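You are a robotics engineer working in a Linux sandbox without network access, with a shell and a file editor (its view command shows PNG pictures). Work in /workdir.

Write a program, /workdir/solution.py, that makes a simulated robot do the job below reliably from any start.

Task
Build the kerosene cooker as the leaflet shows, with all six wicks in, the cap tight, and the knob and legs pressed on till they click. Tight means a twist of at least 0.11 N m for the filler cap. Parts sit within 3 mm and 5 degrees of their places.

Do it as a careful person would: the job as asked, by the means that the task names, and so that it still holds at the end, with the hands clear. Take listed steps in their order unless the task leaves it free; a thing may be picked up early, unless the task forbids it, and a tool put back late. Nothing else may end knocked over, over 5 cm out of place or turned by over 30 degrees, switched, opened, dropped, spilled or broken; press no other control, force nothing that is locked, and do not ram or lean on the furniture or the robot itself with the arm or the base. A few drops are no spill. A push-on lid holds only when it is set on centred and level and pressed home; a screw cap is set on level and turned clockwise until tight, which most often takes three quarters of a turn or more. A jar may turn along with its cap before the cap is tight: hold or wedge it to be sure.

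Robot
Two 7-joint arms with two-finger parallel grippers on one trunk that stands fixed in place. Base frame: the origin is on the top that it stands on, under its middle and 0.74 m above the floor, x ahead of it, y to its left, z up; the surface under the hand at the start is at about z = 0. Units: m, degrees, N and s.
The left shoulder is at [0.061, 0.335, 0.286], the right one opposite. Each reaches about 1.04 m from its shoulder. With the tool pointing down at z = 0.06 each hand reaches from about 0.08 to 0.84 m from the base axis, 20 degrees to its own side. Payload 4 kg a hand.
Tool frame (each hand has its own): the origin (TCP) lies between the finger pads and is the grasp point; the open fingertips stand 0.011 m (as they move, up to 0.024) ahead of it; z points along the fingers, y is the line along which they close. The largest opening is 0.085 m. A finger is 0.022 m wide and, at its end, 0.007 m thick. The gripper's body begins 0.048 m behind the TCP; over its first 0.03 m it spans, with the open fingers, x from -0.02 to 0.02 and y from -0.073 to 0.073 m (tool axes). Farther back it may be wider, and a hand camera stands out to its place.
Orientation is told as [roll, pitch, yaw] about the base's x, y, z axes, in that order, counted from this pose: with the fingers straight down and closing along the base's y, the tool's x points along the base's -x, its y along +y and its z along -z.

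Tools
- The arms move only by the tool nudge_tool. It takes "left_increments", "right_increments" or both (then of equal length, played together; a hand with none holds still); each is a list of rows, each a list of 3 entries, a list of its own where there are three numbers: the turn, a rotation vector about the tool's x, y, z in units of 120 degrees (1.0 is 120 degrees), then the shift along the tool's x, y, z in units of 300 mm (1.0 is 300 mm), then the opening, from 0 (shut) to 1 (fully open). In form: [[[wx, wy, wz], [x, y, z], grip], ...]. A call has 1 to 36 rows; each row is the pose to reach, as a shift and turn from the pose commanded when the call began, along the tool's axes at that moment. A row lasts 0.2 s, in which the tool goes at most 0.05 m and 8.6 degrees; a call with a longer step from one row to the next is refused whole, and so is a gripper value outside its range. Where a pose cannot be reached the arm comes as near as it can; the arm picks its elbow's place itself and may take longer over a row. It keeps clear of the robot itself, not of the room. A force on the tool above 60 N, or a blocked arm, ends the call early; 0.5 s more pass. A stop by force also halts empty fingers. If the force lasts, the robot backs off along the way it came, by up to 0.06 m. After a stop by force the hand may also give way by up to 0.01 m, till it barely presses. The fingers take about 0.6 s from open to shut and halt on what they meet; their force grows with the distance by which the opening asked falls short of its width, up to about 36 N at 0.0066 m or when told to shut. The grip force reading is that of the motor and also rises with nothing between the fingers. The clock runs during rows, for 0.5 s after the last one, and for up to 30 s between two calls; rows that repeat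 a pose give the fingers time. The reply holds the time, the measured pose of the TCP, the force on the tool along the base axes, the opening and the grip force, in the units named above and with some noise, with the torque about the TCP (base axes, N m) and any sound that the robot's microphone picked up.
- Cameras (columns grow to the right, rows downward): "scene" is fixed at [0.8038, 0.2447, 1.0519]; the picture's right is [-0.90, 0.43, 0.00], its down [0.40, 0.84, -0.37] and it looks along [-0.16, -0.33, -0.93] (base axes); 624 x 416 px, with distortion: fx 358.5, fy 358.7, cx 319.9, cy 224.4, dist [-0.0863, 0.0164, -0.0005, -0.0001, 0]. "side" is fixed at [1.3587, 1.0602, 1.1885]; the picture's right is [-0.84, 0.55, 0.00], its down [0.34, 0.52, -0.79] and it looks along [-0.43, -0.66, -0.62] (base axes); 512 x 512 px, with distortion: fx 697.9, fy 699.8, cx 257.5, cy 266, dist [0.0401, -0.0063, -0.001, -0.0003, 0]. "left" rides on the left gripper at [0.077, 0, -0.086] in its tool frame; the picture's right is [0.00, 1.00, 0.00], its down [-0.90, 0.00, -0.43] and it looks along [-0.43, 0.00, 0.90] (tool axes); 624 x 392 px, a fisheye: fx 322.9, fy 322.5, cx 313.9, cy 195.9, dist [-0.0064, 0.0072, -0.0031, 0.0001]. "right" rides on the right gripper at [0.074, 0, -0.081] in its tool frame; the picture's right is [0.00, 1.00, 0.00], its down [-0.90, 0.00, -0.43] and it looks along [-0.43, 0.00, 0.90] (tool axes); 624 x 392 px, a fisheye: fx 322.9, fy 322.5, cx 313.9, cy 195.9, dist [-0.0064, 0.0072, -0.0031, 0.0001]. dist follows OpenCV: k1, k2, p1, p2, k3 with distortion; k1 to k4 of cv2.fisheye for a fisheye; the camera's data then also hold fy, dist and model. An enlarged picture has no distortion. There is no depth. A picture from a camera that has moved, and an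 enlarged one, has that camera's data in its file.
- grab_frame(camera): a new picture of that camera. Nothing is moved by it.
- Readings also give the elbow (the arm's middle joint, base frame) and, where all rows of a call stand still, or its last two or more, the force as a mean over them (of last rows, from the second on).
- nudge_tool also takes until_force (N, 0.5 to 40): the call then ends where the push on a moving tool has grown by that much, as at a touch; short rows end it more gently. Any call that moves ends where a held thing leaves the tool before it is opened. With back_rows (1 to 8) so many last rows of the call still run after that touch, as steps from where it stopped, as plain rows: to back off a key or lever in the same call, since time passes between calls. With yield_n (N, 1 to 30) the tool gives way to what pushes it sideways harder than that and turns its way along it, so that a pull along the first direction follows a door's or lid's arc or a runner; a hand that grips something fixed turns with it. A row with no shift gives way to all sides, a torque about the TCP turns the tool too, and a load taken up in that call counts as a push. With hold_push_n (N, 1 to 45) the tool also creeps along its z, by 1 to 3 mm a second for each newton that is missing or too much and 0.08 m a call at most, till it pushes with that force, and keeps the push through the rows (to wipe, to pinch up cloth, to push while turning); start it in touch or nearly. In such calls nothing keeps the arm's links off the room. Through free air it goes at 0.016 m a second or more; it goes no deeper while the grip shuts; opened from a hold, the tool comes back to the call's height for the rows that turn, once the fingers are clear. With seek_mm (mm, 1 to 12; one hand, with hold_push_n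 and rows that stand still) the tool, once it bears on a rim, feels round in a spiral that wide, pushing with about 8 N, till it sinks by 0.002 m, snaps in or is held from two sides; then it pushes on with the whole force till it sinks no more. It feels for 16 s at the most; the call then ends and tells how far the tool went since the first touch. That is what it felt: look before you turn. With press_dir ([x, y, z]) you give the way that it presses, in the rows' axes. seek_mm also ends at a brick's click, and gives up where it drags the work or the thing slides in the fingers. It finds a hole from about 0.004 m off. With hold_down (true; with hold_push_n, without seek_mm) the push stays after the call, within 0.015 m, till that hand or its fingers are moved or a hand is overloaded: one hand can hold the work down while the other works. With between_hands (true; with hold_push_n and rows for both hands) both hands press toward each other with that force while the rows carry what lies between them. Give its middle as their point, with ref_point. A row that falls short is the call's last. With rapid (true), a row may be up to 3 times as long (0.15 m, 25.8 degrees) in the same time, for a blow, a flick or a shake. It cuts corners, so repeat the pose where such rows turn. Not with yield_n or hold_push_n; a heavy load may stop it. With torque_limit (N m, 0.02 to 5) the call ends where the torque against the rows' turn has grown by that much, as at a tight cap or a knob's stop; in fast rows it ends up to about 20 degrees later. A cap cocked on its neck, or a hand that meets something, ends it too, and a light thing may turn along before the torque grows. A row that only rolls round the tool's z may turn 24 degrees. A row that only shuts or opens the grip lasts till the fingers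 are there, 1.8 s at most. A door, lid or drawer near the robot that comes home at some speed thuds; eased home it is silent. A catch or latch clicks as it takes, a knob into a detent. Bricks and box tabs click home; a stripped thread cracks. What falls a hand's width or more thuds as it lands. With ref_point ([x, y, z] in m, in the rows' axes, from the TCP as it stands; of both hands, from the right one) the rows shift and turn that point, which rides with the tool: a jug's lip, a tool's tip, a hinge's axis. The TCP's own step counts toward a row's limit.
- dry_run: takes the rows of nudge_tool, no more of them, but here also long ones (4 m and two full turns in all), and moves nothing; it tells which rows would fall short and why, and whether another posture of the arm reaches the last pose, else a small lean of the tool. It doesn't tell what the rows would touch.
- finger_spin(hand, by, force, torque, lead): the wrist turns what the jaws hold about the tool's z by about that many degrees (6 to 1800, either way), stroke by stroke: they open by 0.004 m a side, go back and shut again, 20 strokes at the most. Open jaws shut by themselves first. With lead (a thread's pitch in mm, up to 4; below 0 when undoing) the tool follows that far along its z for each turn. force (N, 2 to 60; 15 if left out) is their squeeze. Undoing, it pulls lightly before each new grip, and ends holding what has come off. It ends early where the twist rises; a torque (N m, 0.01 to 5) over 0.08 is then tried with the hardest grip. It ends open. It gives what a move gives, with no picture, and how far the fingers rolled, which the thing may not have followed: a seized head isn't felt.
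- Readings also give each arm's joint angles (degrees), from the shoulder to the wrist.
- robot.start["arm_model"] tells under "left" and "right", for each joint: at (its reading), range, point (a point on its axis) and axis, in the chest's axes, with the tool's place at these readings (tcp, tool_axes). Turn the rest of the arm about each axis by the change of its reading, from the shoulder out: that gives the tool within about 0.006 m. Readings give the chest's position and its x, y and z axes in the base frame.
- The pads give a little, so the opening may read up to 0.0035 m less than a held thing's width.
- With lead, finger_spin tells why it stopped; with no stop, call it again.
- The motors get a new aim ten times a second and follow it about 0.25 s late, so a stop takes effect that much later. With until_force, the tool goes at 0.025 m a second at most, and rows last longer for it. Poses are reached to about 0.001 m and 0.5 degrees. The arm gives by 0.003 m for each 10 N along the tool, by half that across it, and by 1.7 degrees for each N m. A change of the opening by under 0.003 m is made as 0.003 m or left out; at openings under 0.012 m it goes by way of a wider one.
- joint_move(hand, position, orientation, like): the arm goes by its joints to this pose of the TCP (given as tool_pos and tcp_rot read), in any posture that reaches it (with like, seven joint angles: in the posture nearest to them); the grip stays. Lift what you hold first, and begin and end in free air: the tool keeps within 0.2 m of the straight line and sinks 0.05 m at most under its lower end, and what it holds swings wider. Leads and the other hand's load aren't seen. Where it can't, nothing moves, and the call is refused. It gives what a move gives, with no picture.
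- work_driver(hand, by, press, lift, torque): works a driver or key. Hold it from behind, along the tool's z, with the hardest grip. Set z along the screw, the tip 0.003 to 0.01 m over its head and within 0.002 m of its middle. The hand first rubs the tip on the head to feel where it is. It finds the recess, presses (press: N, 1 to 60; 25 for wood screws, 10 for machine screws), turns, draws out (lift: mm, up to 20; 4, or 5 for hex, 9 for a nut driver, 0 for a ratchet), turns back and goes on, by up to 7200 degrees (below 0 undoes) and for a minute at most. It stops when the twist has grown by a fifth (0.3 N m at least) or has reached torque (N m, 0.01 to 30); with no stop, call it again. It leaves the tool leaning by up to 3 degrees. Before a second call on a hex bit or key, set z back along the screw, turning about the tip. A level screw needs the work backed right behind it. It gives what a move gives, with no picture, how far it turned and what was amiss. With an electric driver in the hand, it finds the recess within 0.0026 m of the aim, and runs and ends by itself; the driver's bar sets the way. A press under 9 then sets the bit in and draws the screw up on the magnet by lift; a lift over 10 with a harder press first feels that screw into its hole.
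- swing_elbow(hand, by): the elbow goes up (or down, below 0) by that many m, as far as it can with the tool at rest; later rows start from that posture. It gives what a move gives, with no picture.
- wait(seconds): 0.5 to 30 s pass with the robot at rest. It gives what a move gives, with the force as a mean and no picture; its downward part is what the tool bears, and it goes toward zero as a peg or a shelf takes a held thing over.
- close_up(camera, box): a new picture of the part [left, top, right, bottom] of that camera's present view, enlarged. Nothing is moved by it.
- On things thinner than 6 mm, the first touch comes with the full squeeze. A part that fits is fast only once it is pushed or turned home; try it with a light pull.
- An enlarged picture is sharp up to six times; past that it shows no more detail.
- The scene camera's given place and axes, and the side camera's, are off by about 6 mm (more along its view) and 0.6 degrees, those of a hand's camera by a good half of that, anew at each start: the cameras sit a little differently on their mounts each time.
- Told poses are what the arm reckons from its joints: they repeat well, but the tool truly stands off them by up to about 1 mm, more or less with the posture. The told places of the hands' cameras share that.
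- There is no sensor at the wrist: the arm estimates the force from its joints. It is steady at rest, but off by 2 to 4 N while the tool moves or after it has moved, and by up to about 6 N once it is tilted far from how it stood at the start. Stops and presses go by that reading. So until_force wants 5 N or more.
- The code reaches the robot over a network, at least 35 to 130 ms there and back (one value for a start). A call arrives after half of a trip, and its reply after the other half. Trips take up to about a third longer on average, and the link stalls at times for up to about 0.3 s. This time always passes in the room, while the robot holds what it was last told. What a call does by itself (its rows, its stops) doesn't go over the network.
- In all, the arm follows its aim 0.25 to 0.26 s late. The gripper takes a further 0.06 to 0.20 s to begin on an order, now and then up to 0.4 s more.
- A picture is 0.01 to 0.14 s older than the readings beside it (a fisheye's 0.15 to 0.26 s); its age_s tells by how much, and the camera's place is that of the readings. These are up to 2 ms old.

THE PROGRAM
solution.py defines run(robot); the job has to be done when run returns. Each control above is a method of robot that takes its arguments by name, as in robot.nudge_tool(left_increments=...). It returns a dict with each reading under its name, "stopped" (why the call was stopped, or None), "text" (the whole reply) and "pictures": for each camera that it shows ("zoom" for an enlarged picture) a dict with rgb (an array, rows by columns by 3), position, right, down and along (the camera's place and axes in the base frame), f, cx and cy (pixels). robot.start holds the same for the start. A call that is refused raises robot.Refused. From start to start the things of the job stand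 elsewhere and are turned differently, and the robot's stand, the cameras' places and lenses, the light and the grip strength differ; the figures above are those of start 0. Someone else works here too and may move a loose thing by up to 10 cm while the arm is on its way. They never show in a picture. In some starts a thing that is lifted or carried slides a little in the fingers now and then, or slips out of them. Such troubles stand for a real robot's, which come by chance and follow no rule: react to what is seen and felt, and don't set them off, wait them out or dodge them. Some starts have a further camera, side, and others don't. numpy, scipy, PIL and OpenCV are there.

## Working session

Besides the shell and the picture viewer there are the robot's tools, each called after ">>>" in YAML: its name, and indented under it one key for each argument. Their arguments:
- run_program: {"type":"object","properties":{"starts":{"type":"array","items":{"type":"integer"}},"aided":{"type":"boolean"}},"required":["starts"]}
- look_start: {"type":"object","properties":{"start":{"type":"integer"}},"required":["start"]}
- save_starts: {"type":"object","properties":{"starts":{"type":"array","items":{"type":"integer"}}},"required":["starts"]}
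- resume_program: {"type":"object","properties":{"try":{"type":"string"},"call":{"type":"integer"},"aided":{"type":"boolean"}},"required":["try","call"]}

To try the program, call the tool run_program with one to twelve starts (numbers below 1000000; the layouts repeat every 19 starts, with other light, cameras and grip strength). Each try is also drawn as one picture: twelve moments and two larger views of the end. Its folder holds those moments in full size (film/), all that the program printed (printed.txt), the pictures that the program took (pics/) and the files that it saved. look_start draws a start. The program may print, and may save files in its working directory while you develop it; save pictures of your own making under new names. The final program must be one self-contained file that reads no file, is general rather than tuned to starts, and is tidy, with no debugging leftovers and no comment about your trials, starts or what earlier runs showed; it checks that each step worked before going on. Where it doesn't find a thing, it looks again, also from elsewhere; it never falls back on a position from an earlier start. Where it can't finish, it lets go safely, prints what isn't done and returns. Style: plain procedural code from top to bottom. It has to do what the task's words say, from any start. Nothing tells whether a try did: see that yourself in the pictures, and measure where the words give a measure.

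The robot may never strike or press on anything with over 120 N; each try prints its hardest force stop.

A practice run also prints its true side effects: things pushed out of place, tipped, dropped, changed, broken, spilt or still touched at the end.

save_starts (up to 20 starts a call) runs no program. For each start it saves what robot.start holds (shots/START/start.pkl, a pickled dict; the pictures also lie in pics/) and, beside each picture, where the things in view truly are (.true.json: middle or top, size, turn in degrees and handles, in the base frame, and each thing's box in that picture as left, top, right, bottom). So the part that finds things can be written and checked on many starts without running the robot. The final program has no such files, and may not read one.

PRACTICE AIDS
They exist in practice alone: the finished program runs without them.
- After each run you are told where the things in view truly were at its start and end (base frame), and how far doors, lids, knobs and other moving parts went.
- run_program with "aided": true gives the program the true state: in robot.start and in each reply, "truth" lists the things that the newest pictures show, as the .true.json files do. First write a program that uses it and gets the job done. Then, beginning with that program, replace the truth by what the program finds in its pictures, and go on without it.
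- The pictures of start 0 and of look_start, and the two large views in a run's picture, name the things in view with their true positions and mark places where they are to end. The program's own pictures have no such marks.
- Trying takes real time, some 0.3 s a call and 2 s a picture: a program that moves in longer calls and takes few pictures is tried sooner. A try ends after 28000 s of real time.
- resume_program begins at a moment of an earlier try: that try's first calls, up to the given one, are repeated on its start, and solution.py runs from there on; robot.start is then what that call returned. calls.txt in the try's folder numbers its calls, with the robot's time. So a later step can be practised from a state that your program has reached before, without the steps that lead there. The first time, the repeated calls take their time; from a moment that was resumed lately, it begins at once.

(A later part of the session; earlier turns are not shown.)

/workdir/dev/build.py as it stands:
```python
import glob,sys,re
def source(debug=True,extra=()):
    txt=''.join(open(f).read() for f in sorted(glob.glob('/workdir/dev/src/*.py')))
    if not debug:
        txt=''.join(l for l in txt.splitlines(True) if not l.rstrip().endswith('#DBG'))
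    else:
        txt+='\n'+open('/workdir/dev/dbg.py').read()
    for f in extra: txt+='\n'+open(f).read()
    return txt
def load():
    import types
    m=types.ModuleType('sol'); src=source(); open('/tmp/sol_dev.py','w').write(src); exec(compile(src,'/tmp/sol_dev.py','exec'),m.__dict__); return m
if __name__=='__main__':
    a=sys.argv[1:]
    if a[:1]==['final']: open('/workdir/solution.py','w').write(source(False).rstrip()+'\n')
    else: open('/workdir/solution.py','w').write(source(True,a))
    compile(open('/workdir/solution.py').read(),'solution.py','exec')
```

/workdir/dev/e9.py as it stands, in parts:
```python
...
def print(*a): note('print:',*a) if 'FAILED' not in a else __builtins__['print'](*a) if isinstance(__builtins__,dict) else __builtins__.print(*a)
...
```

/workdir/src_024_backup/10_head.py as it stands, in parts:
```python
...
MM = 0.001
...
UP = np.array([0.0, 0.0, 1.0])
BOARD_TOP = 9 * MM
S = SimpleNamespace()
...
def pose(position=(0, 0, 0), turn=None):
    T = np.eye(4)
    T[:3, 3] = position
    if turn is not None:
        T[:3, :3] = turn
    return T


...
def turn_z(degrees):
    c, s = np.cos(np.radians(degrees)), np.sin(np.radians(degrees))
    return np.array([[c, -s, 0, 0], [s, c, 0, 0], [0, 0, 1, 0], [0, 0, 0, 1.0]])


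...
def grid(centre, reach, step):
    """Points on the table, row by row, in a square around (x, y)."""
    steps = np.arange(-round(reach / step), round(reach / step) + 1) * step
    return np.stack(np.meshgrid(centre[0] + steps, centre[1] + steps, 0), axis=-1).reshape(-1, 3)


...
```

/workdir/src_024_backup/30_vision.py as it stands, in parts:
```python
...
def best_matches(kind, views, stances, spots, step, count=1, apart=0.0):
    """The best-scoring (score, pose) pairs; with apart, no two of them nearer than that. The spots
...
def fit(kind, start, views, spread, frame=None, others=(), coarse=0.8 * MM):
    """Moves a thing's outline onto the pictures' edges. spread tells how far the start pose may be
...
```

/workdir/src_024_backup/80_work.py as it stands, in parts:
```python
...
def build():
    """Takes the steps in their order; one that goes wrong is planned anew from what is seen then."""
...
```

>>> run_program:
  starts: [41,42,43,44,45,46,47,48,49,50,51,52]

```text
start 41: the program ran to its end; ended at 671 s after 279 calls; force stops 0; side effects: none; picture: runs/024_start41/film.png
truly, at the start (base frame, m): cooker tank middle [0.528, -0.078, 0.044], turned 92.0 degrees; wick middle [0.695, 0.144, 0.029], turned 87.0 degrees; wick middle [0.697, 0.184, 0.029], turned 87.0 degrees; wick middle [0.699, 0.224, 0.029], turned 87.0 degrees; wick middle [0.701, 0.264, 0.029], turned 87.0 degrees; wick middle [0.703, 0.304, 0.029], turned 87.0 degrees; wick middle [0.705, 0.344, 0.029], turned 87.0 degrees; small flame sleeve middle [0.66, -0.417, 0.042], turned 12.0 degrees; wide flame sleeve middle [0.552, -0.268, 0.047], turned 90.0 degrees; heat shield middle [0.546, -0.416, 0.059], turned 90.0 degrees; flame spreader middle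 [0.701, -0.332, 0.022], turned -77.0 degrees; pan ring middle [0.565, 0.197, 0.023], turned 113.0 degrees; filler cap middle [0.7, -0.263, 0.018], turned -111.0 degrees; wick knob middle [0.669, 0.368, 0.018], turned -150.0 degrees; cooker leg middle [0.446, -0.419, 0.07], turned 90.0 degrees; cooker leg middle [0.446, -0.349, 0.07], turned 90.0 degrees
truly, at the end (base frame, m): cooker tank middle [0.524, -0.079, 0.044], turned 92.0 degrees; wick middle [0.553, -0.061, 0.087], turned 75.0 degrees; wick middle [0.522, -0.045, 0.087], turned 75.0 degrees; wick middle [0.494, -0.064, 0.087], turned 75.0 degrees; wick middle [0.495, -0.098, 0.087], turned 74.0 degrees; wick middle [0.526, -0.113, 0.087], turned 75.0 degrees; wick middle [0.554, -0.095, 0.087], turned 74.0 degrees; small flame sleeve middle [0.525, -0.08, 0.1], turned 74.0 degrees; wide flame sleeve middle [0.524, -0.079, 0.099], turned 105.0 degrees; heat shield middle [0.525, -0.079, 0.105], turned 154.0 degrees; flame spreader middle [0.525, -0.079, 0.138], turned -56.0 degrees; pan ring middle [0.516, -0.081, 0.177], turned 92.0 degrees; filler cap middle [0.608, -0.076, 0.066], turned -69.0 degrees; wick knob middle [0.479, -0.008, 0.07], turned 138.0 degrees; cooker leg middle [0.564, -0.004, 0.116], turned 137.0 degrees; cooker leg middle [0.439, -0.083, 0.116], turned 152.0 degrees
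the cooker is built

start 42: the program ran to its end; ended at 724 s after 303 calls; force stops 0; side effects: none; picture: runs/024_start42/film.png
truly, at the start (base frame, m): cooker tank middle [0.521, -0.001, 0.044], turned -88.0 degrees; wick middle [0.66, 0.193, 0.029], turned 95.0 degrees; wick middle [0.657, 0.233, 0.029], turned 95.0 degrees; wick middle [0.654, 0.273, 0.029], turned 95.0 degrees; wick middle [0.651, 0.313, 0.029], turned 95.0 degrees; wick middle [0.648, 0.353, 0.029], turned 95.0 degrees; wick middle [0.644, 0.393, 0.029], turned 95.0 degrees; small flame sleeve middle [0.593, -0.454, 0.039], turned -111.0 degrees; wide flame sleeve middle [0.572, -0.189, 0.047], turned 160.0 degrees; heat shield middle [0.477, -0.422, 0.059], turned -173.0 degrees; flame spreader middle [0.641, -0.3, 0.022], turned 8.0 degrees; pan ring middle [0.477, 0.399, 0.023], turned -46.0 degrees; filler cap middle [0.669, -0.218, 0.014], turned 155.0 degrees; wick knob middle [0.642, 0.161, 0.018], turned 17.0 degrees; cooker leg middle [0.392, -0.37, 0.07], turned 90.0 degrees; cooker leg middle [0.392, -0.3, 0.07], turned 90.0 degrees
truly, at the end (base frame, m): cooker tank middle [0.519, -0.001, 0.044], turned -89.0 degrees; wick middle [0.49, -0.019, 0.087], turned 51.0 degrees; wick middle [0.52, -0.035, 0.087], turned 66.0 degrees; wick middle [0.548, -0.018, 0.087], turned 66.0 degrees; wick middle [0.548, 0.016, 0.087], turned 66.0 degrees; wick middle [0.518, 0.033, 0.087], turned 66.0 degrees; wick middle [0.49, 0.015, 0.087], turned 50.0 degrees; small flame sleeve middle [0.519, -0.001, 0.1], turned -11.0 degrees; wide flame sleeve middle [0.519, -0.001, 0.099], turned 162.0 degrees; heat shield middle [0.519, -0.001, 0.105], turned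 -83.0 degrees; flame spreader middle [0.519, -0.001, 0.138], turned 43.0 degrees; pan ring middle [0.528, -0.001, 0.177], turned -89.0 degrees; filler cap middle [0.435, -0.003, 0.066], turned -139.0 degrees; wick knob middle [0.562, -0.074, 0.07], turned 25.0 degrees; cooker leg middle [0.477, -0.076, 0.116], turned 31.0 degrees; cooker leg middle [0.604, 0.0, 0.116], turned 151.0 degrees
the cap has been set down for a new grip
the cooker is built

start 43: the program ran to its end; ended at 664 s after 284 calls; force stops 0; side effects: none; picture: runs/024_start43/film.png
truly, at the start (base frame, m): cooker tank middle [0.528, -0.06, 0.044], turned 92.0 degrees; wick middle [0.67, 0.161, 0.029], turned 92.0 degrees; wick middle [0.669, 0.201, 0.029], turned 92.0 degrees; wick middle [0.668, 0.241, 0.029], turned 92.0 degrees; wick middle [0.667, 0.281, 0.029], turned 92.0 degrees; wick middle [0.665, 0.321, 0.029], turned 92.0 degrees; wick middle [0.664, 0.361, 0.029], turned 92.0 degrees; small flame sleeve middle [0.456, -0.217, 0.042], turned 108.0 degrees; wide flame sleeve middle [0.547, -0.274, 0.047], turned 88.0 degrees; heat shield middle [0.572, -0.473, 0.059], turned 107.0 degrees; flame spreader middle [0.717, -0.344, 0.019], turned -3.0 degrees; pan ring middle [0.503, 0.202, 0.023], turned 14.0 degrees; filler cap middle [0.692, -0.259, 0.018], turned 124.0 degrees; wick knob middle [0.457, 0.368, 0.018], turned 135.0 degrees; cooker leg middle [0.436, -0.42, 0.07], turned 88.0 degrees; cooker leg middle [0.438, -0.351, 0.07], turned 88.0 degrees
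truly, at the end (base frame, m): cooker tank middle [0.527, -0.059, 0.044], turned 92.0 degrees; wick middle [0.555, -0.042, 0.087], turned 80.0 degrees; wick middle [0.525, -0.025, 0.087], turned 80.0 degrees; wick middle [0.496, -0.043, 0.087], turned 79.0 degrees; wick middle [0.498, -0.078, 0.087], turned 79.0 degrees; wick middle [0.528, -0.093, 0.087], turned 80.0 degrees; wick middle [0.557, -0.075, 0.087], turned 80.0 degrees; small flame sleeve middle [0.528, -0.059, 0.1], turned 120.0 degrees; wide flame sleeve middle [0.527, -0.06, 0.099], turned 106.0 degrees; heat shield middle [0.527, -0.06, 0.105], turned -166.0 degrees; flame spreader middle [0.527, -0.059, 0.138], turned 2.0 degrees; pan ring middle [0.531, -0.052, 0.177], turned -28.0 degrees; filler cap middle [0.611, -0.056, 0.066], turned 145.0 degrees; wick knob middle [0.481, 0.012, 0.07], turned 63.0 degrees; cooker leg middle [0.566, 0.016, 0.116], turned 133.0 degrees; cooker leg middle [0.442, -0.063, 0.116], turned 151.0 degrees
the cooker is built

start 44: the program ran to its end; ended at 721 s after 305 calls; force stops 0; side effects: none; picture: runs/024_start44/film.png
truly, at the start (base frame, m): cooker tank middle [0.512, 0.012, 0.044], turned 92.0 degrees; wick middle [0.625, 0.18, 0.029], turned 90.0 degrees; wick middle [0.625, 0.22, 0.029], turned 90.0 degrees; wick middle [0.625, 0.26, 0.029], turned 90.0 degrees; wick middle [0.625, 0.3, 0.029], turned 90.0 degrees; wick middle [0.625, 0.34, 0.029], turned 90.0 degrees; wick middle [0.625, 0.38, 0.029], turned 90.0 degrees; small flame sleeve middle [0.666, -0.388, 0.042], turned 107.0 degrees; wide flame sleeve middle [0.479, -0.193, 0.047], turned -9.0 degrees; heat shield middle [0.504, -0.364, 0.059], turned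 91.0 degrees; flame spreader middle [0.64, -0.297, 0.022], turned 77.0 degrees; pan ring middle [0.413, 0.363, 0.023], turned -79.0 degrees; filler cap middle [0.604, -0.41, 0.018], turned 70.0 degrees; wick knob middle [0.537, 0.444, 0.012], turned 4.0 degrees; cooker leg middle [0.404, -0.369, 0.07], turned 91.0 degrees; cooker leg middle [0.402, -0.299, 0.07], turned 91.0 degrees
truly, at the end (base frame, m): cooker tank middle [0.511, 0.012, 0.044], turned 92.0 degrees; wick middle [0.539, 0.03, 0.087], turned 77.0 degrees; wick middle [0.509, 0.045, 0.087], turned 77.0 degrees; wick middle [0.481, 0.027, 0.087], turned 78.0 degrees; wick middle [0.482, -0.006, 0.087], turned 77.0 degrees; wick middle [0.513, -0.022, 0.087], turned 77.0 degrees; wick middle [0.541, -0.003, 0.087], turned 93.0 degrees; small flame sleeve middle [0.511, 0.012, 0.1], turned 122.0 degrees; wide flame sleeve middle [0.512, 0.012, 0.099], turned -17.0 degrees; heat shield middle [0.51, 0.012, 0.105], turned 172.0 degrees; flame spreader middle [0.511, 0.012, 0.138], turned 102.0 degrees; pan ring middle [0.515, 0.004, 0.177], turned -147.0 degrees; filler cap middle [0.595, 0.016, 0.066], turned 99.0 degrees; wick knob middle [0.466, 0.084, 0.07], turned -87.0 degrees; cooker leg middle [0.551, 0.087, 0.116], turned 141.0 degrees; cooker leg middle [0.426, 0.008, 0.116], turned 154.0 degrees
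the knob has been set down for a new grip
the cooker is built

start 45: the program ran to its end; ended at 731 s after 298 calls; force stops 0; side effects: none; picture: runs/024_start45/film.png
truly, at the start (base frame, m): cooker tank middle [0.53, -0.06, 0.044], turned 90.0 degrees; wick middle [0.711, 0.146, 0.029], turned 92.0 degrees; wick middle [0.709, 0.186, 0.029], turned 92.0 degrees; wick middle [0.708, 0.226, 0.029], turned 92.0 degrees; wick middle [0.706, 0.266, 0.029], turned 92.0 degrees; wick middle [0.705, 0.306, 0.029], turned 92.0 degrees; wick middle [0.703, 0.346, 0.029], turned 92.0 degrees; small flame sleeve middle [0.695, -0.504, 0.037], turned 59.0 degrees; wide flame sleeve middle [0.567, -0.233, 0.047], turned -92.0 degrees; heat shield middle [0.514, -0.39, 0.059], turned -168.0 degrees; flame spreader middle [0.658, -0.346, 0.022], turned -98.0 degrees; pan ring middle [0.588, 0.175, 0.023], turned -101.0 degrees; filler cap middle [0.686, -0.235, 0.018], turned -149.0 degrees; wick knob middle [0.635, 0.35, 0.018], turned -168.0 degrees; cooker leg middle [0.425, -0.423, 0.07], turned 90.0 degrees; cooker leg middle [0.425, -0.353, 0.07], turned 90.0 degrees
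truly, at the end (base frame, m): cooker tank middle [0.585, -0.037, 0.044], turned 85.0 degrees; wick middle [0.613, -0.057, 0.087], turned 57.0 degrees; wick middle [0.582, -0.071, 0.087], turned 57.0 degrees; wick middle [0.553, -0.052, 0.087], turned 74.0 degrees; wick middle [0.557, -0.019, 0.087], turned 72.0 degrees; wick middle [0.587, -0.004, 0.087], turned 89.0 degrees; wick middle [0.615, -0.023, 0.087], turned 90.0 degrees; small flame sleeve middle [0.586, -0.037, 0.1], turned 135.0 degrees; wide flame sleeve middle [0.585, -0.038, 0.099], turned -69.0 degrees; heat shield middle [0.585, -0.037, 0.105], turned -103.0 degrees; flame spreader middle [0.585, -0.038, 0.138], turned -87.0 degrees; pan ring middle [0.589, -0.046, 0.177], turned -155.0 degrees; filler cap middle [0.668, -0.045, 0.066], turned -152.0 degrees; wick knob middle [0.549, 0.04, 0.07], turned 137.0 degrees; cooker leg middle [0.621, -0.115, 0.116], turned 55.0 degrees; cooker leg middle [0.5, -0.03, 0.116], turned 175.0 degrees
the tank does not show clearly
the cooker is built

start 46: the program ran to its end; ended at 730 s after 302 calls; force stops 0; side effects: none; picture: runs/024_start46/film.png
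truly, at the start (base frame, m): cooker tank middle [0.537, 0.039, 0.044], turned 90.0 degrees; wick middle [0.676, 0.22, 0.029], turned 83.0 degrees; wick middle [0.681, 0.26, 0.029], turned 83.0 degrees; wick middle [0.686, 0.299, 0.029], turned 83.0 degrees; wick middle [0.691, 0.339, 0.029], turned 83.0 degrees; wick middle [0.695, 0.379, 0.029], turned 83.0 degrees; wick middle [0.7, 0.418, 0.029], turned 83.0 degrees; small flame sleeve middle [0.703, -0.351, 0.042], turned -104.0 degrees; wide flame sleeve middle [0.55, -0.217, 0.047], turned 91.0 degrees; heat shield middle [0.54, -0.379, 0.059], turned -167.0 degrees; flame spreader middle [0.704, -0.254, 0.022], turned 34.0 degrees; pan ring middle [0.538, 0.289, 0.023], turned 53.0 degrees; filler cap middle [0.71, -0.166, 0.018], turned -165.0 degrees; wick knob middle [0.458, 0.479, 0.018], turned -146.0 degrees; cooker leg middle [0.449, -0.345, 0.07], turned 91.0 degrees; cooker leg middle [0.448, -0.275, 0.07], turned 91.0 degrees
truly, at the end (base frame, m): cooker tank middle [0.534, 0.039, 0.044], turned 90.0 degrees; wick middle [0.563, 0.057, 0.087], turned 68.0 degrees; wick middle [0.534, 0.073, 0.087], turned 69.0 degrees; wick middle [0.505, 0.056, 0.087], turned 69.0 degrees; wick middle [0.504, 0.023, 0.087], turned 69.0 degrees; wick middle [0.534, 0.006, 0.087], turned 70.0 degrees; wick middle [0.564, 0.023, 0.087], turned 69.0 degrees; small flame sleeve middle [0.534, 0.038, 0.1], turned -62.0 degrees; wide flame sleeve middle [0.534, 0.039, 0.099], turned 113.0 degrees; heat shield middle [0.534, 0.041, 0.105], turned -89.0 degrees; flame spreader middle [0.534, 0.04, 0.138], turned 52.0 degrees; pan ring middle [0.525, 0.039, 0.177], turned 91.0 degrees; filler cap middle [0.618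, 0.04, 0.066], turned -177.0 degrees; wick knob middle [0.491, 0.113, 0.07], turned -144.0 degrees; cooker leg middle [0.576, 0.113, 0.116], turned 76.0 degrees; cooker leg middle [0.449, 0.039, 0.116], turned 166.0 degrees
the knob is not where it was
the cooker is built

start 47: the program ran to its end; ended at 871 s after 357 calls; force stops 0; side effects: none; picture: runs/024_start47/film.png
truly, at the start (base frame, m): cooker tank middle [0.476, -0.005, 0.044], turned 98.0 degrees; wick middle [0.619, 0.194, 0.029], turned 83.0 degrees; wick middle [0.623, 0.234, 0.029], turned 83.0 degrees; wick middle [0.628, 0.274, 0.029], turned 83.0 degrees; wick middle [0.633, 0.314, 0.029], turned 83.0 degrees; wick middle [0.637, 0.353, 0.029], turned 83.0 degrees; wick middle [0.642, 0.393, 0.029], turned 83.0 degrees; small flame sleeve middle [0.632, -0.427, 0.042], turned -148.0 degrees; wide flame sleeve middle [0.502, -0.241, 0.047], turned 94.0 degrees; heat shield middle [0.506, -0.389, 0.059], turned 94.0 degrees; flame spreader middle [0.624, -0.261, 0.022], turned -140.0 degrees; pan ring middle [0.401, 0.392, 0.023], turned -146.0 degrees; filler cap middle [0.406, -0.133, 0.009], turned 151.0 degrees; wick knob middle [0.602, 0.428, 0.018], turned -138.0 degrees; cooker leg middle [0.406, -0.397, 0.07], turned 94.0 degrees; cooker leg middle [0.402, -0.327, 0.07], turned 94.0 degrees
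truly, at the end (base frame, m): cooker tank middle [0.476, -0.005, 0.044], turned 98.0 degrees; wick middle [0.503, 0.015, 0.087], turned 48.0 degrees; wick middle [0.471, 0.029, 0.087], turned 46.0 degrees; wick middle [0.444, 0.007, 0.087], turned 46.0 degrees; wick middle [0.449, -0.026, 0.087], turned 44.0 degrees; wick middle [0.48, -0.038, 0.087], turned 46.0 degrees; wick middle [0.507, -0.017, 0.087], turned 31.0 degrees; small flame sleeve middle [0.475, -0.006, 0.1], turned -143.0 degrees; wide flame sleeve middle [0.475, -0.005, 0.099], turned 91.0 degrees; heat shield middle [0.475, -0.005, 0.105], turned 176.0 degrees; flame spreader middle [0.476, -0.005, 0.138], turned -123.0 degrees; pan ring middle [0.481, -0.012, 0.177], turned -143.0 degrees; filler cap middle [0.559, 0.006, 0.066], turned 128.0 degrees; wick knob middle [0.423, 0.062, 0.07], turned 138.0 degrees; cooker leg middle [0.508, 0.074, 0.116], turned 153.0 degrees; cooker leg middle [0.391, -0.017, 0.116], turned -169.0 degrees
the cap has been set down for a new grip
the cap has been set down for a new grip
the leg 3 slipped out of the fingers
the leg 3 is not where it was
the leg 3 has been set down for a new grip
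the cooker is built

start 48: the program ran to its end; ended at 803 s after 338 calls; force stops 0; side effects: none; picture: runs/024_start48/film.png
truly, at the start (base frame, m): cooker tank middle [0.552, 0.049, 0.044], turned -8.0 degrees; wick middle [0.625, 0.23, 0.029], turned 90.0 degrees; wick middle [0.625, 0.27, 0.029], turned 90.0 degrees; wick middle [0.625, 0.31, 0.029], turned 90.0 degrees; wick middle [0.625, 0.35, 0.029], turned 90.0 degrees; wick middle [0.625, 0.39, 0.029], turned 90.0 degrees; wick middle [0.625, 0.43, 0.029], turned 90.0 degrees; small flame sleeve middle [0.603, -0.368, 0.042], turned 82.0 degrees; wide flame sleeve middle [0.512, -0.178, 0.047], turned 82.0 degrees; heat shield middle [0.485, -0.324, 0.059], turned 82.0 degrees; flame spreader middle [0.61, -0.293, 0.022], turned -176.0 degrees; pan ring middle [0.498, 0.46, 0.023], turned -161.0 degrees; filler cap middle [0.658, -0.191, 0.018], turned -137.0 degrees; wick knob middle [0.684, 0.387, 0.011], turned 88.0 degrees; cooker leg middle [0.386, -0.312, 0.07], turned 82.0 degrees; cooker leg middle [0.396, -0.243, 0.07], turned 82.0 degrees
truly, at the end (base frame, m): cooker tank middle [0.548, 0.048, 0.044], turned -10.0 degrees; wick middle [0.56, 0.016, 0.087], turned 52.0 degrees; wick middle [0.582, 0.041, 0.087], turned 50.0 degrees; wick middle [0.571, 0.074, 0.087], turned 50.0 degrees; wick middle [0.537, 0.08, 0.087], turned 50.0 degrees; wick middle [0.515, 0.053, 0.087], turned 35.0 degrees; wick middle [0.527, 0.022, 0.087], turned 20.0 degrees; small flame sleeve middle [0.549, 0.049, 0.1], turned 148.0 degrees; wide flame sleeve middle [0.548, 0.048, 0.099], turned 59.0 degrees; heat shield middle [0.549, 0.049, 0.105], turned 142.0 degrees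; flame spreader middle [0.549, 0.048, 0.138], turned -114.0 degrees; pan ring middle [0.541, 0.045, 0.177], turned 109.0 degrees; filler cap middle [0.533, -0.035, 0.066], turned -91.0 degrees; wick knob middle [0.628, 0.076, 0.07], turned -166.0 degrees; cooker leg middle [0.613, -0.007, 0.116], turned 26.0 degrees; cooker leg middle [0.564, 0.131, 0.116], turned 161.0 degrees
the knob has been set down for a new grip
the knob has been set down for a new grip
the cooker is built

start 49: the program ran to its end; ended at 720 s after 308 calls; force stops 0; side effects: none; picture: runs/024_start49/film.png
truly, at the start (base frame, m): cooker tank middle [0.574, 0.034, 0.044], turned 90.0 degrees; wick middle [0.675, 0.228, 0.029], turned 92.0 degrees; wick middle [0.673, 0.268, 0.029], turned 92.0 degrees; wick middle [0.671, 0.308, 0.029], turned 92.0 degrees; wick middle [0.67, 0.348, 0.029], turned 92.0 degrees; wick middle [0.668, 0.388, 0.029], turned 92.0 degrees; wick middle [0.667, 0.428, 0.029], turned 92.0 degrees; small flame sleeve middle [0.682, -0.39, 0.042], turned -24.0 degrees; wide flame sleeve middle [0.528, -0.169, 0.047], turned -103.0 degrees; heat shield middle [0.548, -0.385, 0.059], turned 71.0 degrees; flame spreader middle [0.694, -0.248, 0.022], turned 56.0 degrees; pan ring middle [0.532, 0.264, 0.023], turned 104.0 degrees; filler cap middle [0.68, -0.155, 0.018], turned -102.0 degrees; wick knob middle [0.539, 0.474, 0.013], turned 162.0 degrees; cooker leg middle [0.447, -0.338, 0.07], turned 91.0 degrees; cooker leg middle [0.445, -0.268, 0.07], turned 91.0 degrees
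truly, at the end (base frame, m): cooker tank middle [0.573, 0.033, 0.044], turned 90.0 degrees; wick middle [0.604, 0.017, 0.087], turned 78.0 degrees; wick middle [0.574, 0.0, 0.087], turned 78.0 degrees; wick middle [0.544, 0.016, 0.087], turned 78.0 degrees; wick middle [0.543, 0.05, 0.087], turned 77.0 degrees; wick middle [0.573, 0.068, 0.087], turned 78.0 degrees; wick middle [0.602, 0.051, 0.087], turned 78.0 degrees; small flame sleeve middle [0.573, 0.034, 0.1], turned 35.0 degrees; wide flame sleeve middle [0.574, 0.034, 0.099], turned -114.0 degrees; heat shield middle [0.573, 0.033, 0.105], turned 150.0 degrees; flame spreader middle [0.573, 0.034, 0.138], turned 108.0 degrees; pan ring middle [0.565, 0.033, 0.177], turned 90.0 degrees; filler cap middle [0.657, 0.034, 0.066], turned -116.0 degrees; wick knob middle [0.53, 0.107, 0.07], turned 36.0 degrees; cooker leg middle [0.616, -0.04, 0.116], turned 48.0 degrees; cooker leg middle [0.488, 0.033, 0.116], turned 166.0 degrees
the small sleeve slipped out of the fingers
the small sleeve is not where it was
the cooker is built

start 50: the program ran to its end; ended at 657 s after 287 calls; force stops 0; side effects: none; picture: runs/024_start50/film.png
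truly, at the start (base frame, m): cooker tank middle [0.502, -0.024, 0.044], turned 92.0 degrees; wick middle [0.649, 0.193, 0.029], turned 91.0 degrees; wick middle [0.648, 0.233, 0.029], turned 91.0 degrees; wick middle [0.647, 0.273, 0.029], turned 91.0 degrees; wick middle [0.646, 0.313, 0.029], turned 91.0 degrees; wick middle [0.645, 0.353, 0.029], turned 91.0 degrees; wick middle [0.644, 0.393, 0.029], turned 91.0 degrees; small flame sleeve middle [0.616, -0.331, 0.042], turned 162.0 degrees; wide flame sleeve middle [0.494, -0.213, 0.047], turned 91.0 degrees; heat shield middle [0.599, -0.447, 0.057], turned 90.0 degrees; flame spreader middle [0.615, -0.238, 0.022], turned 126.0 degrees; pan ring middle [0.489, 0.231, 0.023], turned 118.0 degrees; filler cap middle [0.392, -0.18, 0.018], turned -40.0 degrees; wick knob middle [0.58, 0.428, 0.018], turned -15.0 degrees; cooker leg middle [0.39, -0.365, 0.07], turned 91.0 degrees; cooker leg middle [0.389, -0.295, 0.07], turned 91.0 degrees
truly, at the end (base frame, m): cooker tank middle [0.499, -0.021, 0.044], turned 94.0 degrees; wick middle [0.528, -0.002, 0.087], turned 79.0 degrees; wick middle [0.497, 0.013, 0.087], turned 51.0 degrees; wick middle [0.468, -0.006, 0.087], turned 51.0 degrees; wick middle [0.471, -0.04, 0.087], turned 51.0 degrees; wick middle [0.502, -0.055, 0.087], turned 51.0 degrees; wick middle [0.53, -0.036, 0.087], turned 35.0 degrees; small flame sleeve middle [0.498, -0.021, 0.1], turned -147.0 degrees; wide flame sleeve middle [0.499, -0.021, 0.099], turned 120.0 degrees; heat shield middle [0.5, -0.022, 0.105], turned 169.0 degrees; flame spreader middle [0.499, -0.021, 0.138], turned 160.0 degrees; pan ring middle [0.49, -0.022, 0.177], turned 94.0 degrees; filler cap middle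 [0.583, -0.015, 0.066], turned -15.0 degrees; wick knob middle [0.452, 0.049, 0.07], turned -98.0 degrees; cooker leg middle [0.536, 0.055, 0.116], turned 67.0 degrees; cooker leg middle [0.414, -0.027, 0.116], turned 125.0 degrees
the knob lies otherwise than planned
the cooker is built

start 51: the program ran to its end; ended at 705 s after 308 calls; force stops 0; side effects: none; picture: runs/024_start51/film.png
truly, at the start (base frame, m): cooker tank middle [0.515, -0.118, 0.044], turned 176.0 degrees; wick middle [0.674, 0.065, 0.029], turned 86.0 degrees; wick middle [0.677, 0.104, 0.029], turned 86.0 degrees; wick middle [0.68, 0.144, 0.029], turned 86.0 degrees; wick middle [0.683, 0.184, 0.029], turned 86.0 degrees; wick middle [0.685, 0.224, 0.029], turned 86.0 degrees; wick middle [0.688, 0.264, 0.029], turned 86.0 degrees; small flame sleeve middle [0.668, -0.477, 0.042], turned 3.0 degrees; wide flame sleeve middle [0.529, -0.32, 0.047], turned -61.0 degrees; heat shield middle [0.542, -0.468, 0.059], turned 90.0 degrees; flame spreader middle [0.72, -0.344, 0.019], turned -130.0 degrees; pan ring middle [0.576, 0.198, 0.023], turned 84.0 degrees; filler cap middle [0.646, -0.336, 0.018], turned -164.0 degrees; wick knob middle [0.685, 0.324, 0.011], turned 175.0 degrees; cooker leg middle [0.442, -0.47, 0.07], turned 90.0 degrees; cooker leg middle [0.442, -0.4, 0.07], turned 90.0 degrees
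truly, at the end (base frame, m): cooker tank middle [0.514, -0.118, 0.044], turned 176.0 degrees; wick middle [0.533, -0.09, 0.087], turned 52.0 degrees; wick middle [0.549, -0.12, 0.087], turned 51.0 degrees; wick middle [0.529, -0.148, 0.087], turned 37.0 degrees; wick middle [0.495, -0.145, 0.087], turned 14.0 degrees; wick middle [0.481, -0.115, 0.087], turned 22.0 degrees; wick middle [0.5, -0.087, 0.087], turned 22.0 degrees; small flame sleeve middle [0.514, -0.118, 0.1], turned 68.0 degrees; wide flame sleeve middle [0.514, -0.117, 0.099], turned -49.0 degrees; heat shield middle [0.515, -0.117, 0.105], turned 99.0 degrees; flame spreader middle [0.514, -0.118, 0.138], turned -57.0 degrees; pan ring middle [0.506, -0.114, 0.177], turned 56.0 degrees; filler cap middle [0.521, -0.034, 0.066], turned -108.0 degrees; wick knob middle [0.438, -0.155, 0.07], turned 23.0 degrees; cooker leg middle [0.591, -0.081, 0.116], turned 112.0 degrees; cooker leg middle [0.508, -0.202, 0.116], turned 26.0 degrees
the knob has been set down for a new grip
the small sleeve is not where it was
the cooker is built

start 52: the program ran to its end; ended at 734 s after 315 calls; force stops 0; side effects: none; picture: runs/024_start52/film.png
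truly, at the start (base frame, m): cooker tank middle [0.487, -0.022, 0.044], turned -179.0 degrees; wick middle [0.637, 0.203, 0.029], turned 97.0 degrees; wick middle [0.632, 0.243, 0.029], turned 97.0 degrees; wick middle [0.626, 0.283, 0.029], turned 97.0 degrees; wick middle [0.621, 0.322, 0.029], turned 97.0 degrees; wick middle [0.616, 0.362, 0.029], turned 97.0 degrees; wick middle [0.611, 0.402, 0.029], turned 97.0 degrees; small flame sleeve middle [0.612, -0.422, 0.042], turned -87.0 degrees; wide flame sleeve middle [0.521, -0.245, 0.047], turned -158.0 degrees; heat shield middle [0.505, -0.388, 0.059], turned 94.0 degrees; flame spreader middle [0.641, -0.304, 0.022], turned -6.0 degrees; pan ring middle [0.457, 0.254, 0.023], turned 92.0 degrees; filler cap middle [0.383, -0.213, 0.018], turned -63.0 degrees; wick knob middle [0.67, 0.408, 0.012], turned -87.0 degrees; cooker leg middle [0.406, -0.397, 0.07], turned 94.0 degrees; cooker leg middle [0.401, -0.328, 0.07], turned 94.0 degrees
truly, at the end (base frame, m): cooker tank middle [0.484, -0.016, 0.044], turned -179.0 degrees; wick middle [0.501, 0.015, 0.087], turned 54.0 degrees; wick middle [0.518, -0.014, 0.087], turned 54.0 degrees; wick middle [0.502, -0.044, 0.087], turned 39.0 degrees; wick middle [0.468, -0.046, 0.087], turned 24.0 degrees; wick middle [0.45, -0.017, 0.087], turned 24.0 degrees; wick middle [0.467, 0.014, 0.087], turned 23.0 degrees; small flame sleeve middle [0.485, -0.016, 0.1], turned -40.0 degrees; wide flame sleeve middle [0.484, -0.016, 0.099], turned -135.0 degrees; heat shield middle [0.485, -0.016, 0.105], turned 173.0 degrees; flame spreader middle [0.484, -0.015, 0.138], turned 45.0 degrees; pan ring middle [0.476, -0.012, 0.177], turned 61.0 degrees; filler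 cap middle [0.482, 0.068, 0.066], turned -20.0 degrees; wick knob middle [0.411, -0.06, 0.07], turned 86.0 degrees; cooker leg middle [0.556, 0.029, 0.116], turned 109.0 degrees; cooker leg middle [0.486, -0.101, 0.116], turned 36.0 degrees
the knob has been set down for a new grip
the knob has been set down for a new grip
the cooker is built
```

```bash
cd /workdir; ls runs/024_start45; python3 dev/stats.py '024_*' | cut -c1-330; for r in runs/024_*; do echo "$r clicks $(grep -c -E 'snap|click' $r/trace.txt) | $(grep spin $r/notes.txt | sed 's/.*\] spin //' | cut -c1-90 | tr '\n' '|')"; done | cut -c1-330; grep -h felt runs/024_*/notes.txt | cut -c1-60 | awk '{printf "%s %s %s %s | ", $6,$7,$8,$9} END{print ""}'
```

```text
calls.txt
film
film.png
notes.txt
pics
printed.txt
solution.py
state.pkl
trace.txt
views.pkl
SEAT knob 12 share [0.63 0.64 0.68 0.71] z [-1.3 -1.  -0.2  3.8  4. ] tilt [0.5 1.2 1.4] [('024_start42', '[53 t153 r318 v16'), ('024_start44', '[73 t198 r424 v21')]
SEAT cap 12 share [0.07 0.07 0.39 0.78] z [-1.7 -1.4  1.   9.9 10.9] tilt [0.3 2.  2.9] [('024_start50', '[71 t258 r517 v21'), ('024_start48', '[115 t371 r726 v30')]
SEAT wick 73 share [0.32 0.54 0.62 0.65] z [-0.9 -0.6  0.4  1.3 14.3] tilt [0.2 0.5 1.2] [('024_start45', '[141 t424 r766 v41'), ('024_start45', '[112 t362 r676 v33')]
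SEAT small sleeve 12 share [0.81 0.82 0.85 0.86] z [0.1 0.2 0.4 0.7 0.8] tilt [0.2 0.3 0.3] [('024_start45', '[187 t504 r887 v55'), ('024_start51', '[202 t505 r907 v58')]
SEAT wide sleeve 13 share [0.91 0.92 0.92 0.94] z [-0.7 -0.4  0.1  0.5  0.6] tilt [0.1 0.3 0.3] [('024_start50', '[185 t466 r832 v53'), ('024_start51', '[216 t530 r946 v62')]
SEAT spreader 13 share [0.84 0.84 0.85 0.86] z [-0.4 -0.3  0.   0.3  0.4] tilt [0.2 0.4 0.4] [('024_start46', '[209 t526 r982 v61'), ('024_start45', '[215 t553 r963 v63')]
SEAT shield 13 share [0.77 0.78 0.86 0.88] z [-0.3 -0.1  0.1  0.5  0.5] tilt [0.1 0.2 0.3] [('024_start50', '[213 t516 r911 v61'), ('024_start46', '[223 t555 r1030 v65')]
SEAT leg 36 share [0.63 0.74 0.87 0.89] z [-2.  -1.   1.   2.9  3.4] tilt [0.3 0.6 0.7] [('024_start45', '[246 t624 r1080 v71'), ('024_start43', '[248 t593 r1006 v68')]
SEAT ring 12 share [0.76 0.76 0.77 0.8 ] z [0.8 0.9 1.2 1.4 1.6] tilt [0.2 0.3 0.3] [('024_start44', '[304 t715 r1220 v81'), ('024_start50', '[286 t653 r1133 v77')]
LOAD knob 18 [0.73 0.77 0.78 0.79] [(0.734, '024_start44', '[48 t149 r345 v17'), (0.774, '024_start44', '[61 t169 r382 v20'), (0.778, '024_start48', '[70 t210 r480 v22')]
LOAD cap 15 [0.7  0.73 0.78 0.8 ] [(0.697, '024_start47', '[67 t222 r459 v20'), (0.746, '024_start41', '[63 t177 r430 v19'), (0.757, '024_start42', '[67 t192 r378 v20')]
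LOAD wick 72 [0.6  0.61 0.66 0.7 ] [(0.602, '024_start46', '[161 t432 r835 v48'), (0.603, '024_start42', '[98 t315 r561 v27'), (0.603, '024_start52', '[145 t424 r784 v41')]
LOAD small sleeve 12 [0.68 0.68 0.69 0.71] [(0.679, '024_start50', '[166 t431 r773 v48'), (0.686, '024_start48', '[211 t552 r1022 v57'), (0.686, '024_start51', '[197 t497 r893 v57')]
LOAD wide sleeve 12 [0.8  0.8  0.81 0.82] [(0.8, '024_start48', '[225 t576 r1065 v61'), (0.801, '024_start43', '[180 t461 r796 v51'), (0.802, '024_start47', '[216 t573 r982 v60')]
LOAD spreader 12 [0.67 0.67 0.69 0.69] [(0.673, '024_start42', '[212 t538 r908 v59'), (0.673, '024_start45', '[210 t545 r950 v62'), (0.677, '024_start50', '[194 t479 r854 v56')]
LOAD shield 12 [0.8  0.81 0.82 0.84] [(0.805, '024_start48', '[253 t624 r1148 v69'), (0.807, '024_start50', '[208 t503 r892 v60'), (0.818, '024_start44', '[228 t557 r963 v64')]
LOAD leg 38 [0.55 0.6  0.65 0.72] [(0.545, '024_start41', '[242 t593 r1077 v67'), (0.59, '024_start46', '[232 t574 r1064 v68'), (0.604, '024_start48', '[310 t741 r1346 v81')]
LOAD ring 12 [0.78 0.78 0.8  0.8 ] [(0.778, '024_start42', '[297 t711 r1186 v79'), (0.783, '024_start52', '[309 t720 r1259 v85'), (0.794, '024_start47', '[351 t858 r1434 v99')]
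LOW wick 72 stopped [((0.2, -0.3, 17.5), 'start45', '[137'), ((0.3, -0.5, 17.7), 'start46', '[134'), ((0.2, -0.7, 18.1), 'start48', '[183')] n stopped 3
LOW small sleeve 12 stopped [] n stopped 0
LOW wide sleeve 12 stopped [] n stopped 0
LOW spreader 12 stopped [] n stopped 0
LOW shield 12 stopped [] n stopped 0
LOW leg 37 stopped [] n stopped 0
LOW ring 12 stopped [] n stopped 0
LOW cap 3 stopped [] n stopped 0
LOW knob 6 stopped [] n stopped 0
runs/024_start41 clicks 4 | the twist at the wrist rose to the torque asked for 718.0  [-3.  -1.7 -2.3]|the twist at the wrist rose to the torque asked for 718.0  [-3.1 -1.8 -2.3]|
runs/024_start42 clicks 4 | the twist at the wrist rose to the torque asked for 702.0  [ 0.3  0.9 -1.2]|the twist at the wrist rose to the torque asked for 703.0  [ 0.3  1.  -1.3]|
runs/024_start43 clicks 4 | the twist at the wrist rose to the torque asked for 720.0  [-0.4 -0.4 -0.9]|the twist at the wrist rose to the torque asked for 720.0  [-0.4 -0.3 -0.8]|
runs/024_start44 clicks 4 | the twist at the wrist rose to the torque asked for 727.0  [-0.5  0.3  0.4]|the twist at the wrist rose to the torque asked for 729.0  [-0.4  0.2  0.5]|
runs/024_start45 clicks 4 | the twist at the wrist rose to the torque asked for 710.0  [ -0.  -10.5   1.1]|the twist at the wrist rose to the torque asked for 710.0  [ -0.3 -10.6   0.9]|
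runs/024_start46 clicks 4 | the twist at the wrist rose to the torque asked for 682.0  [-1.3 -0.1 -1.5]|the twist at the wrist rose to the torque asked for 684.0  [-1.2  0.3 -1.5]|
runs/024_start47 clicks 4 | the twist at the wrist rose to the torque asked for 710.0  [-1.9 -0.4 -1.5]|the twist at the wrist rose to the torque asked for 712.0  [-1.8 -0.1 -1.6]|
runs/024_start48 clicks 4 | the twist at the wrist rose to the torque asked for 701.0  [-7.8  1.2  0.8]|the twist at the wrist rose to the torque asked for 703.0  [-7.9  1.7  0.8]|
runs/024_start49 clicks 4 | the twist at the wrist rose to the torque asked for 695.0  [-0.7 -1.2 -0.8]|the twist at the wrist rose to the torque asked for 696.0  [-0.8 -1.3 -1. ]|
runs/024_start50 clicks 4 | the twist at the wrist rose to the torque asked for 692.0  [-1.9  5.7 -1.1]|the twist at the wrist rose to the torque asked for 694.0  [-1.7  5.8 -0.9]|
runs/024_start51 clicks 4 | the twist at the wrist rose to the torque asked for 702.0  [-0.2 -0.1 -0.3]|the twist at the wrist rose to the torque asked for 704.0  [-0.2 -0.4 -0.2]|
runs/024_start52 clicks 4 | the twist at the wrist rose to the torque asked for 712.0  [-4.1  5.3 -0.8]|the twist at the wrist rose to the torque asked for 714.0  [-4.   5.7 -0.7]|
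[-2.1 -0.7 1. ] | [-2.9 -1.8 2.5] None | [-1.9 -1.3 1.4] stopped | [-0.5 0.6 3.3] stopped | [-2.3 -0.2 1.2] stopped | [-1. -0.8 3.4] stopped | [-1. -0.3 1.2] stopped | [-0.6 -0.4 3.1] stopped | [0.2 0.5 0.8] stopped | [-0.1 -9.7 3.7] None | [-8.2 0.5 0.4] None | [-1.5 -0.7 1.5] stopped | [-0.7 -0.3 3.1] stopped | [-2.4 0.6 0.2] stopped | [-0.9 0.1 1. ] | [-0.7 0.3 2.7] stopped | [-0.6 0.2 0.9] stopped | [-8.1 0.9 3.3] None | [-0.1 -0.8 0.1] stopped | [-1.2 -0.2 1.8] stopped | [-0.9 -1.1 3.6] stopped | [-2. -0.8 1.2] stopped | [-2.7 5.7 3. ] | [-1.4 0.1 1.1] stopped | [ 0.2 -1.1 3.5] | [-0.8 0.1 1.2] stopped | [-4.6 5.6 2.4] None | 
```

View /workdir/runs/024_start47/film.png

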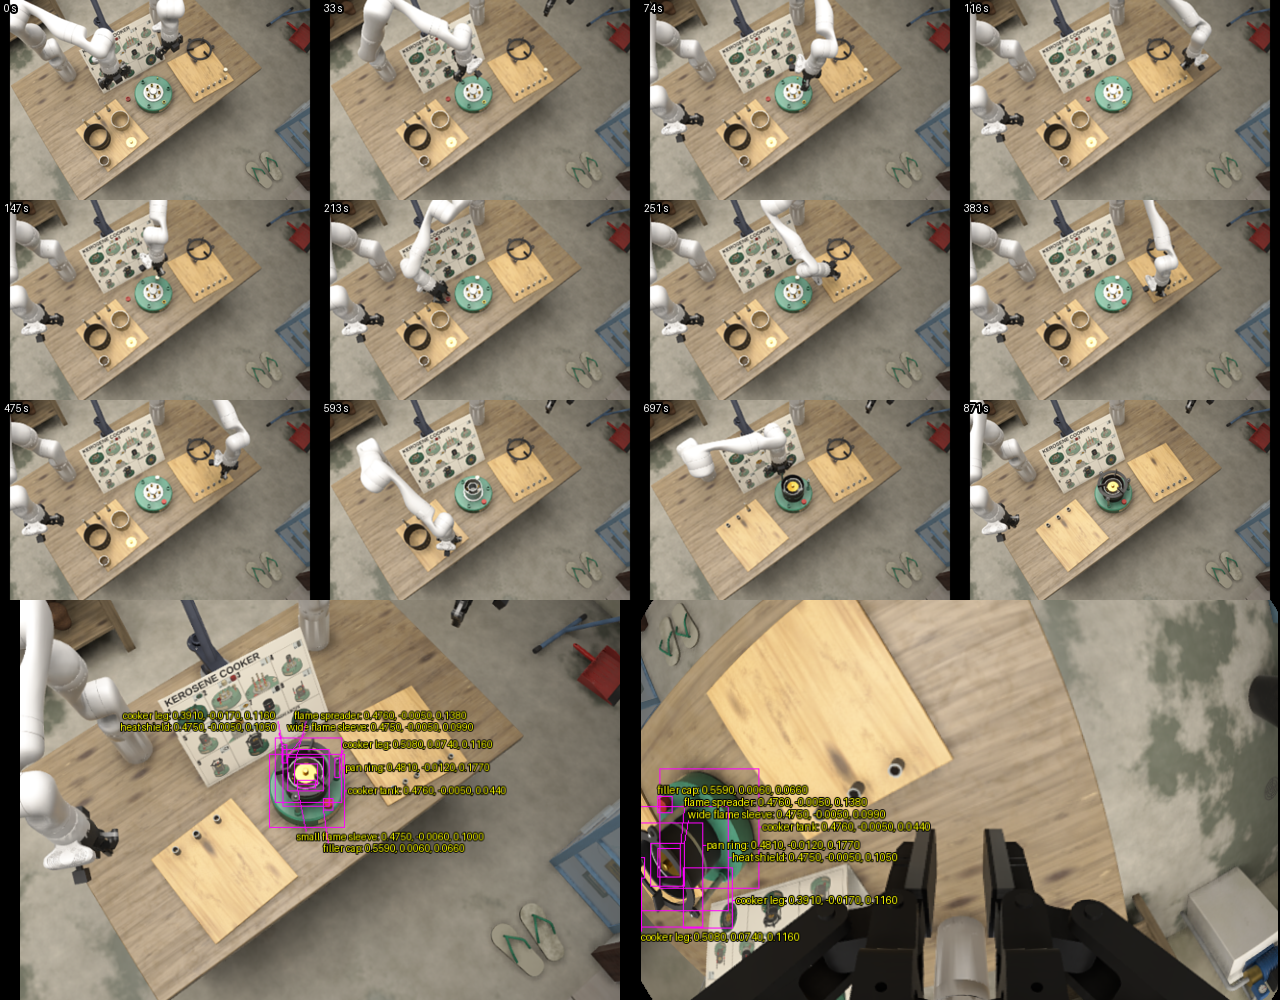

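```bash
cd /workdir/dev; cat > lint.py <<'EOF'
import ast,build,collections
src=build.source(False); tree=ast.parse(src)
loads=collections.Counter(n.id for n in ast.walk(tree) if isinstance(n,ast.Name) and isinstance(n.ctx,ast.Load))
for n in tree.body:
    names=[n.name] if isinstance(n,(ast.FunctionDef,ast.ClassDef)) else [t.id for x in n.targets for t in ast.walk(x) if isinstance(t,ast.Name) and isinstance(t.ctx,ast.Store)] if isinstance(n,ast.Assign) else [a.asname or a.name for a in n.names] if isinstance(n,(ast.Import,ast.ImportFrom)) else []
    for x in names:
        if not loads[x] and x!='run': print('unused global',x)
    if isinstance(n,ast.FunctionDef):
        st={m.id for m in ast.walk(n) if isinstance(m,ast.Name) and isinstance(m.ctx,ast.Store)}|{a.arg for a in ast.walk(n) if isinstance(a,ast.arg)}
        ld={m.id for m in ast.walk(n) if isinstance(m,ast.Name) and isinstance(m.ctx,ast.Load)}
        if st-ld-{'_'}: print(n.name,'unused',st-ld-{'_'})
import builtins
defined={m.id for m in ast.walk(tree) if isinstance(m,ast.Name) and isinstance(m.ctx,ast.Store)}|{m.name for m in ast.walk(tree) if isinstance(m,(ast.FunctionDef,ast.ClassDef,ast.ExceptHandler))}|{a.arg for a in ast.walk(tree) if isinstance(a,ast.arg)}|{a.asname or a.name for a in ast.walk(tree) if isinstance(a,ast.alias)}|set(dir(builtins))
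print('undefined',set(loads)-defined)
for i,l in enumerate(src.splitlines(),1):
    if len(l)>120: print('long',i,len(l),l[:60])
print(len(src.splitlines()),'lines')
EOF
python3 lint.py; grep -h -E "^\[[^]]*\] (wick|leg) 0" ../runs/024_*/notes.txt | awk '{print $5,$6,$7}' | sort | tr '\n' '|'
```

```text
right_way_round unused {'name'}
survey_board unused {'share'}
lower unused {'reply'}
feel_in unused {'reply', 'goal'}
press_home unused {'reply'}
push_on unused {'reply'}
square_up unused {'job'}
undefined set()
long 1001 121             ways.append(([stance_at(kind, a, 90) for a in np
long 1120 121         for score, T in best_matches("ring band" if kind == 
1957 lines
leg 0.414 0.542|leg 0.414 0.597|leg 0.424 0.576|leg 0.434 0.563|leg 0.439 0.559|leg 0.443 0.566|leg 0.466 0.569|leg 0.467 0.538|leg 0.469 0.579|leg 0.47 0.54|leg 0.472 0.569|leg 0.481 0.585|wick 0.446 0.586|wick 0.487 0.635|wick 0.499 0.633|wick 0.502 0.638|wick 0.504 0.598|wick 0.516 0.614|wick 0.517 0.629|wick 0.518 0.64|wick 0.52 0.588|wick 0.549 0.627|wick 0.555 0.657|wick 0.563 0.648|
```

```bash
cd /workdir/dev; cat > t60.py <<'EOF'
import build,sys,glob,time
M=build.load(); globals().update(M.__dict__)
for r in sorted(glob.glob('/workdir/runs/024_*')+glob.glob('/workdir/runs/022_start39'))[int(sys.argv[1])::2]:
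    V=[]
    with open(r+'/views.pkl','rb') as f:
        for _ in range(22): V.append(_pk.load(f))
    idx=[int(l.split()[3][1:-1]) for l in open(r+'/notes.txt') if l.split()[4] in('wick','leg') ][-2:]
    out=[]
    for hand,i in zip(('right','left'),idx):
        views=[SimpleNamespace(**{**V[k],'rgb':V[k]['rgb'].astype(np.float32)}) for k in (i-1,i)]
        S.mount_error=V[i+1]['mount_error']; board=V[i+1]['things'][hand+' board'][1]
        for row in ('wick','leg'):
            t=time.time()
            score,T=best_matches(row + " row", views, [pose(UP * BOARD_TOP, board[:3, :3]) @ turn_z(a) for a in (0, 90)],grid(board[:2, 3], 0.17, 0.002), 0.002)[0]
            T,share=fit(row + " row", T, views, (2, 2, 0.3, 0.1, 0.1, 1.5), coarse=1.2 * MM)
            out.append('%s %s %.2f %.2f (%.1fs)'%(hand,row,score,share,time.time()-t))
    print(r[-7:],out,flush=True)
EOF
(OMP_NUM_THREADS=1 python3 t60.py 0 > /tmp/a0.txt 2>&1 &); OMP_NUM_THREADS=1 python3 t60.py 1; sleep 8; cat /tmp/a0.txt
```

```text
start41 ['right wick 0.09 0.17 (0.8s)', 'right leg 0.44 0.56 (0.4s)', 'left wick 0.50 0.63 (0.7s)', 'left leg 0.10 0.18 (0.4s)']
start43 ['right wick 0.09 0.15 (0.8s)', 'right leg 0.47 0.57 (0.4s)', 'left wick 0.49 0.64 (0.7s)', 'left leg 0.09 0.13 (0.4s)']
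start45 ['right wick 0.08 0.17 (0.7s)', 'right leg 0.44 0.57 (0.4s)', 'left wick 0.50 0.60 (0.8s)', 'left leg 0.09 0.15 (0.5s)']
start47 ['right wick 0.09 0.18 (0.7s)', 'right leg 0.41 0.60 (0.4s)', 'left wick 0.52 0.64 (0.7s)', 'left leg 0.09 0.14 (0.5s)']
start49 ['right wick 0.09 0.19 (0.7s)', 'right leg 0.42 0.58 (0.4s)', 'left wick 0.52 0.61 (0.7s)', 'left leg 0.09 0.14 (0.4s)']
start51 ['right wick 0.09 0.16 (0.7s)', 'right leg 0.41 0.54 (0.4s)', 'left wick 0.56 0.65 (0.7s)', 'left leg 0.09 0.13 (0.5s)']
start39 ['right wick 0.07 0.12 (0.8s)', 'right leg 0.42 0.58 (0.4s)', 'left wick 0.37 0.56 (0.7s)', 'left leg 0.13 0.20 (0.4s)']
start42 ['right wick 0.10 0.15 (0.7s)', 'right leg 0.47 0.57 (0.4s)', 'left wick 0.52 0.63 (0.7s)', 'left leg 0.13 0.16 (0.4s)']
start44 ['right wick 0.11 0.18 (0.7s)', 'right leg 0.47 0.54 (0.4s)', 'left wick 0.52 0.59 (0.7s)', 'left leg 0.09 0.13 (0.4s)']
start46 ['right wick 0.11 0.17 (0.8s)', 'right leg 0.47 0.54 (0.5s)', 'left wick 0.45 0.59 (0.7s)', 'left leg 0.09 0.11 (0.4s)']
start48 ['right wick 0.08 0.12 (0.8s)', 'right leg 0.48 0.58 (0.5s)', 'left wick 0.55 0.66 (0.7s)', 'left leg 0.09 0.14 (0.4s)']
start50 ['right wick 0.08 0.17 (0.7s)', 'right leg 0.43 0.56 (0.4s)', 'left wick 0.50 0.64 (0.7s)', 'left leg 0.10 0.16 (0.5s)']
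start52 ['right wick 0.09 0.15 (0.7s)', 'right leg 0.47 0.58 (0.4s)', 'left wick 0.55 0.63 (0.7s)', 'left leg 0.09 0.15 (0.4s)']
```

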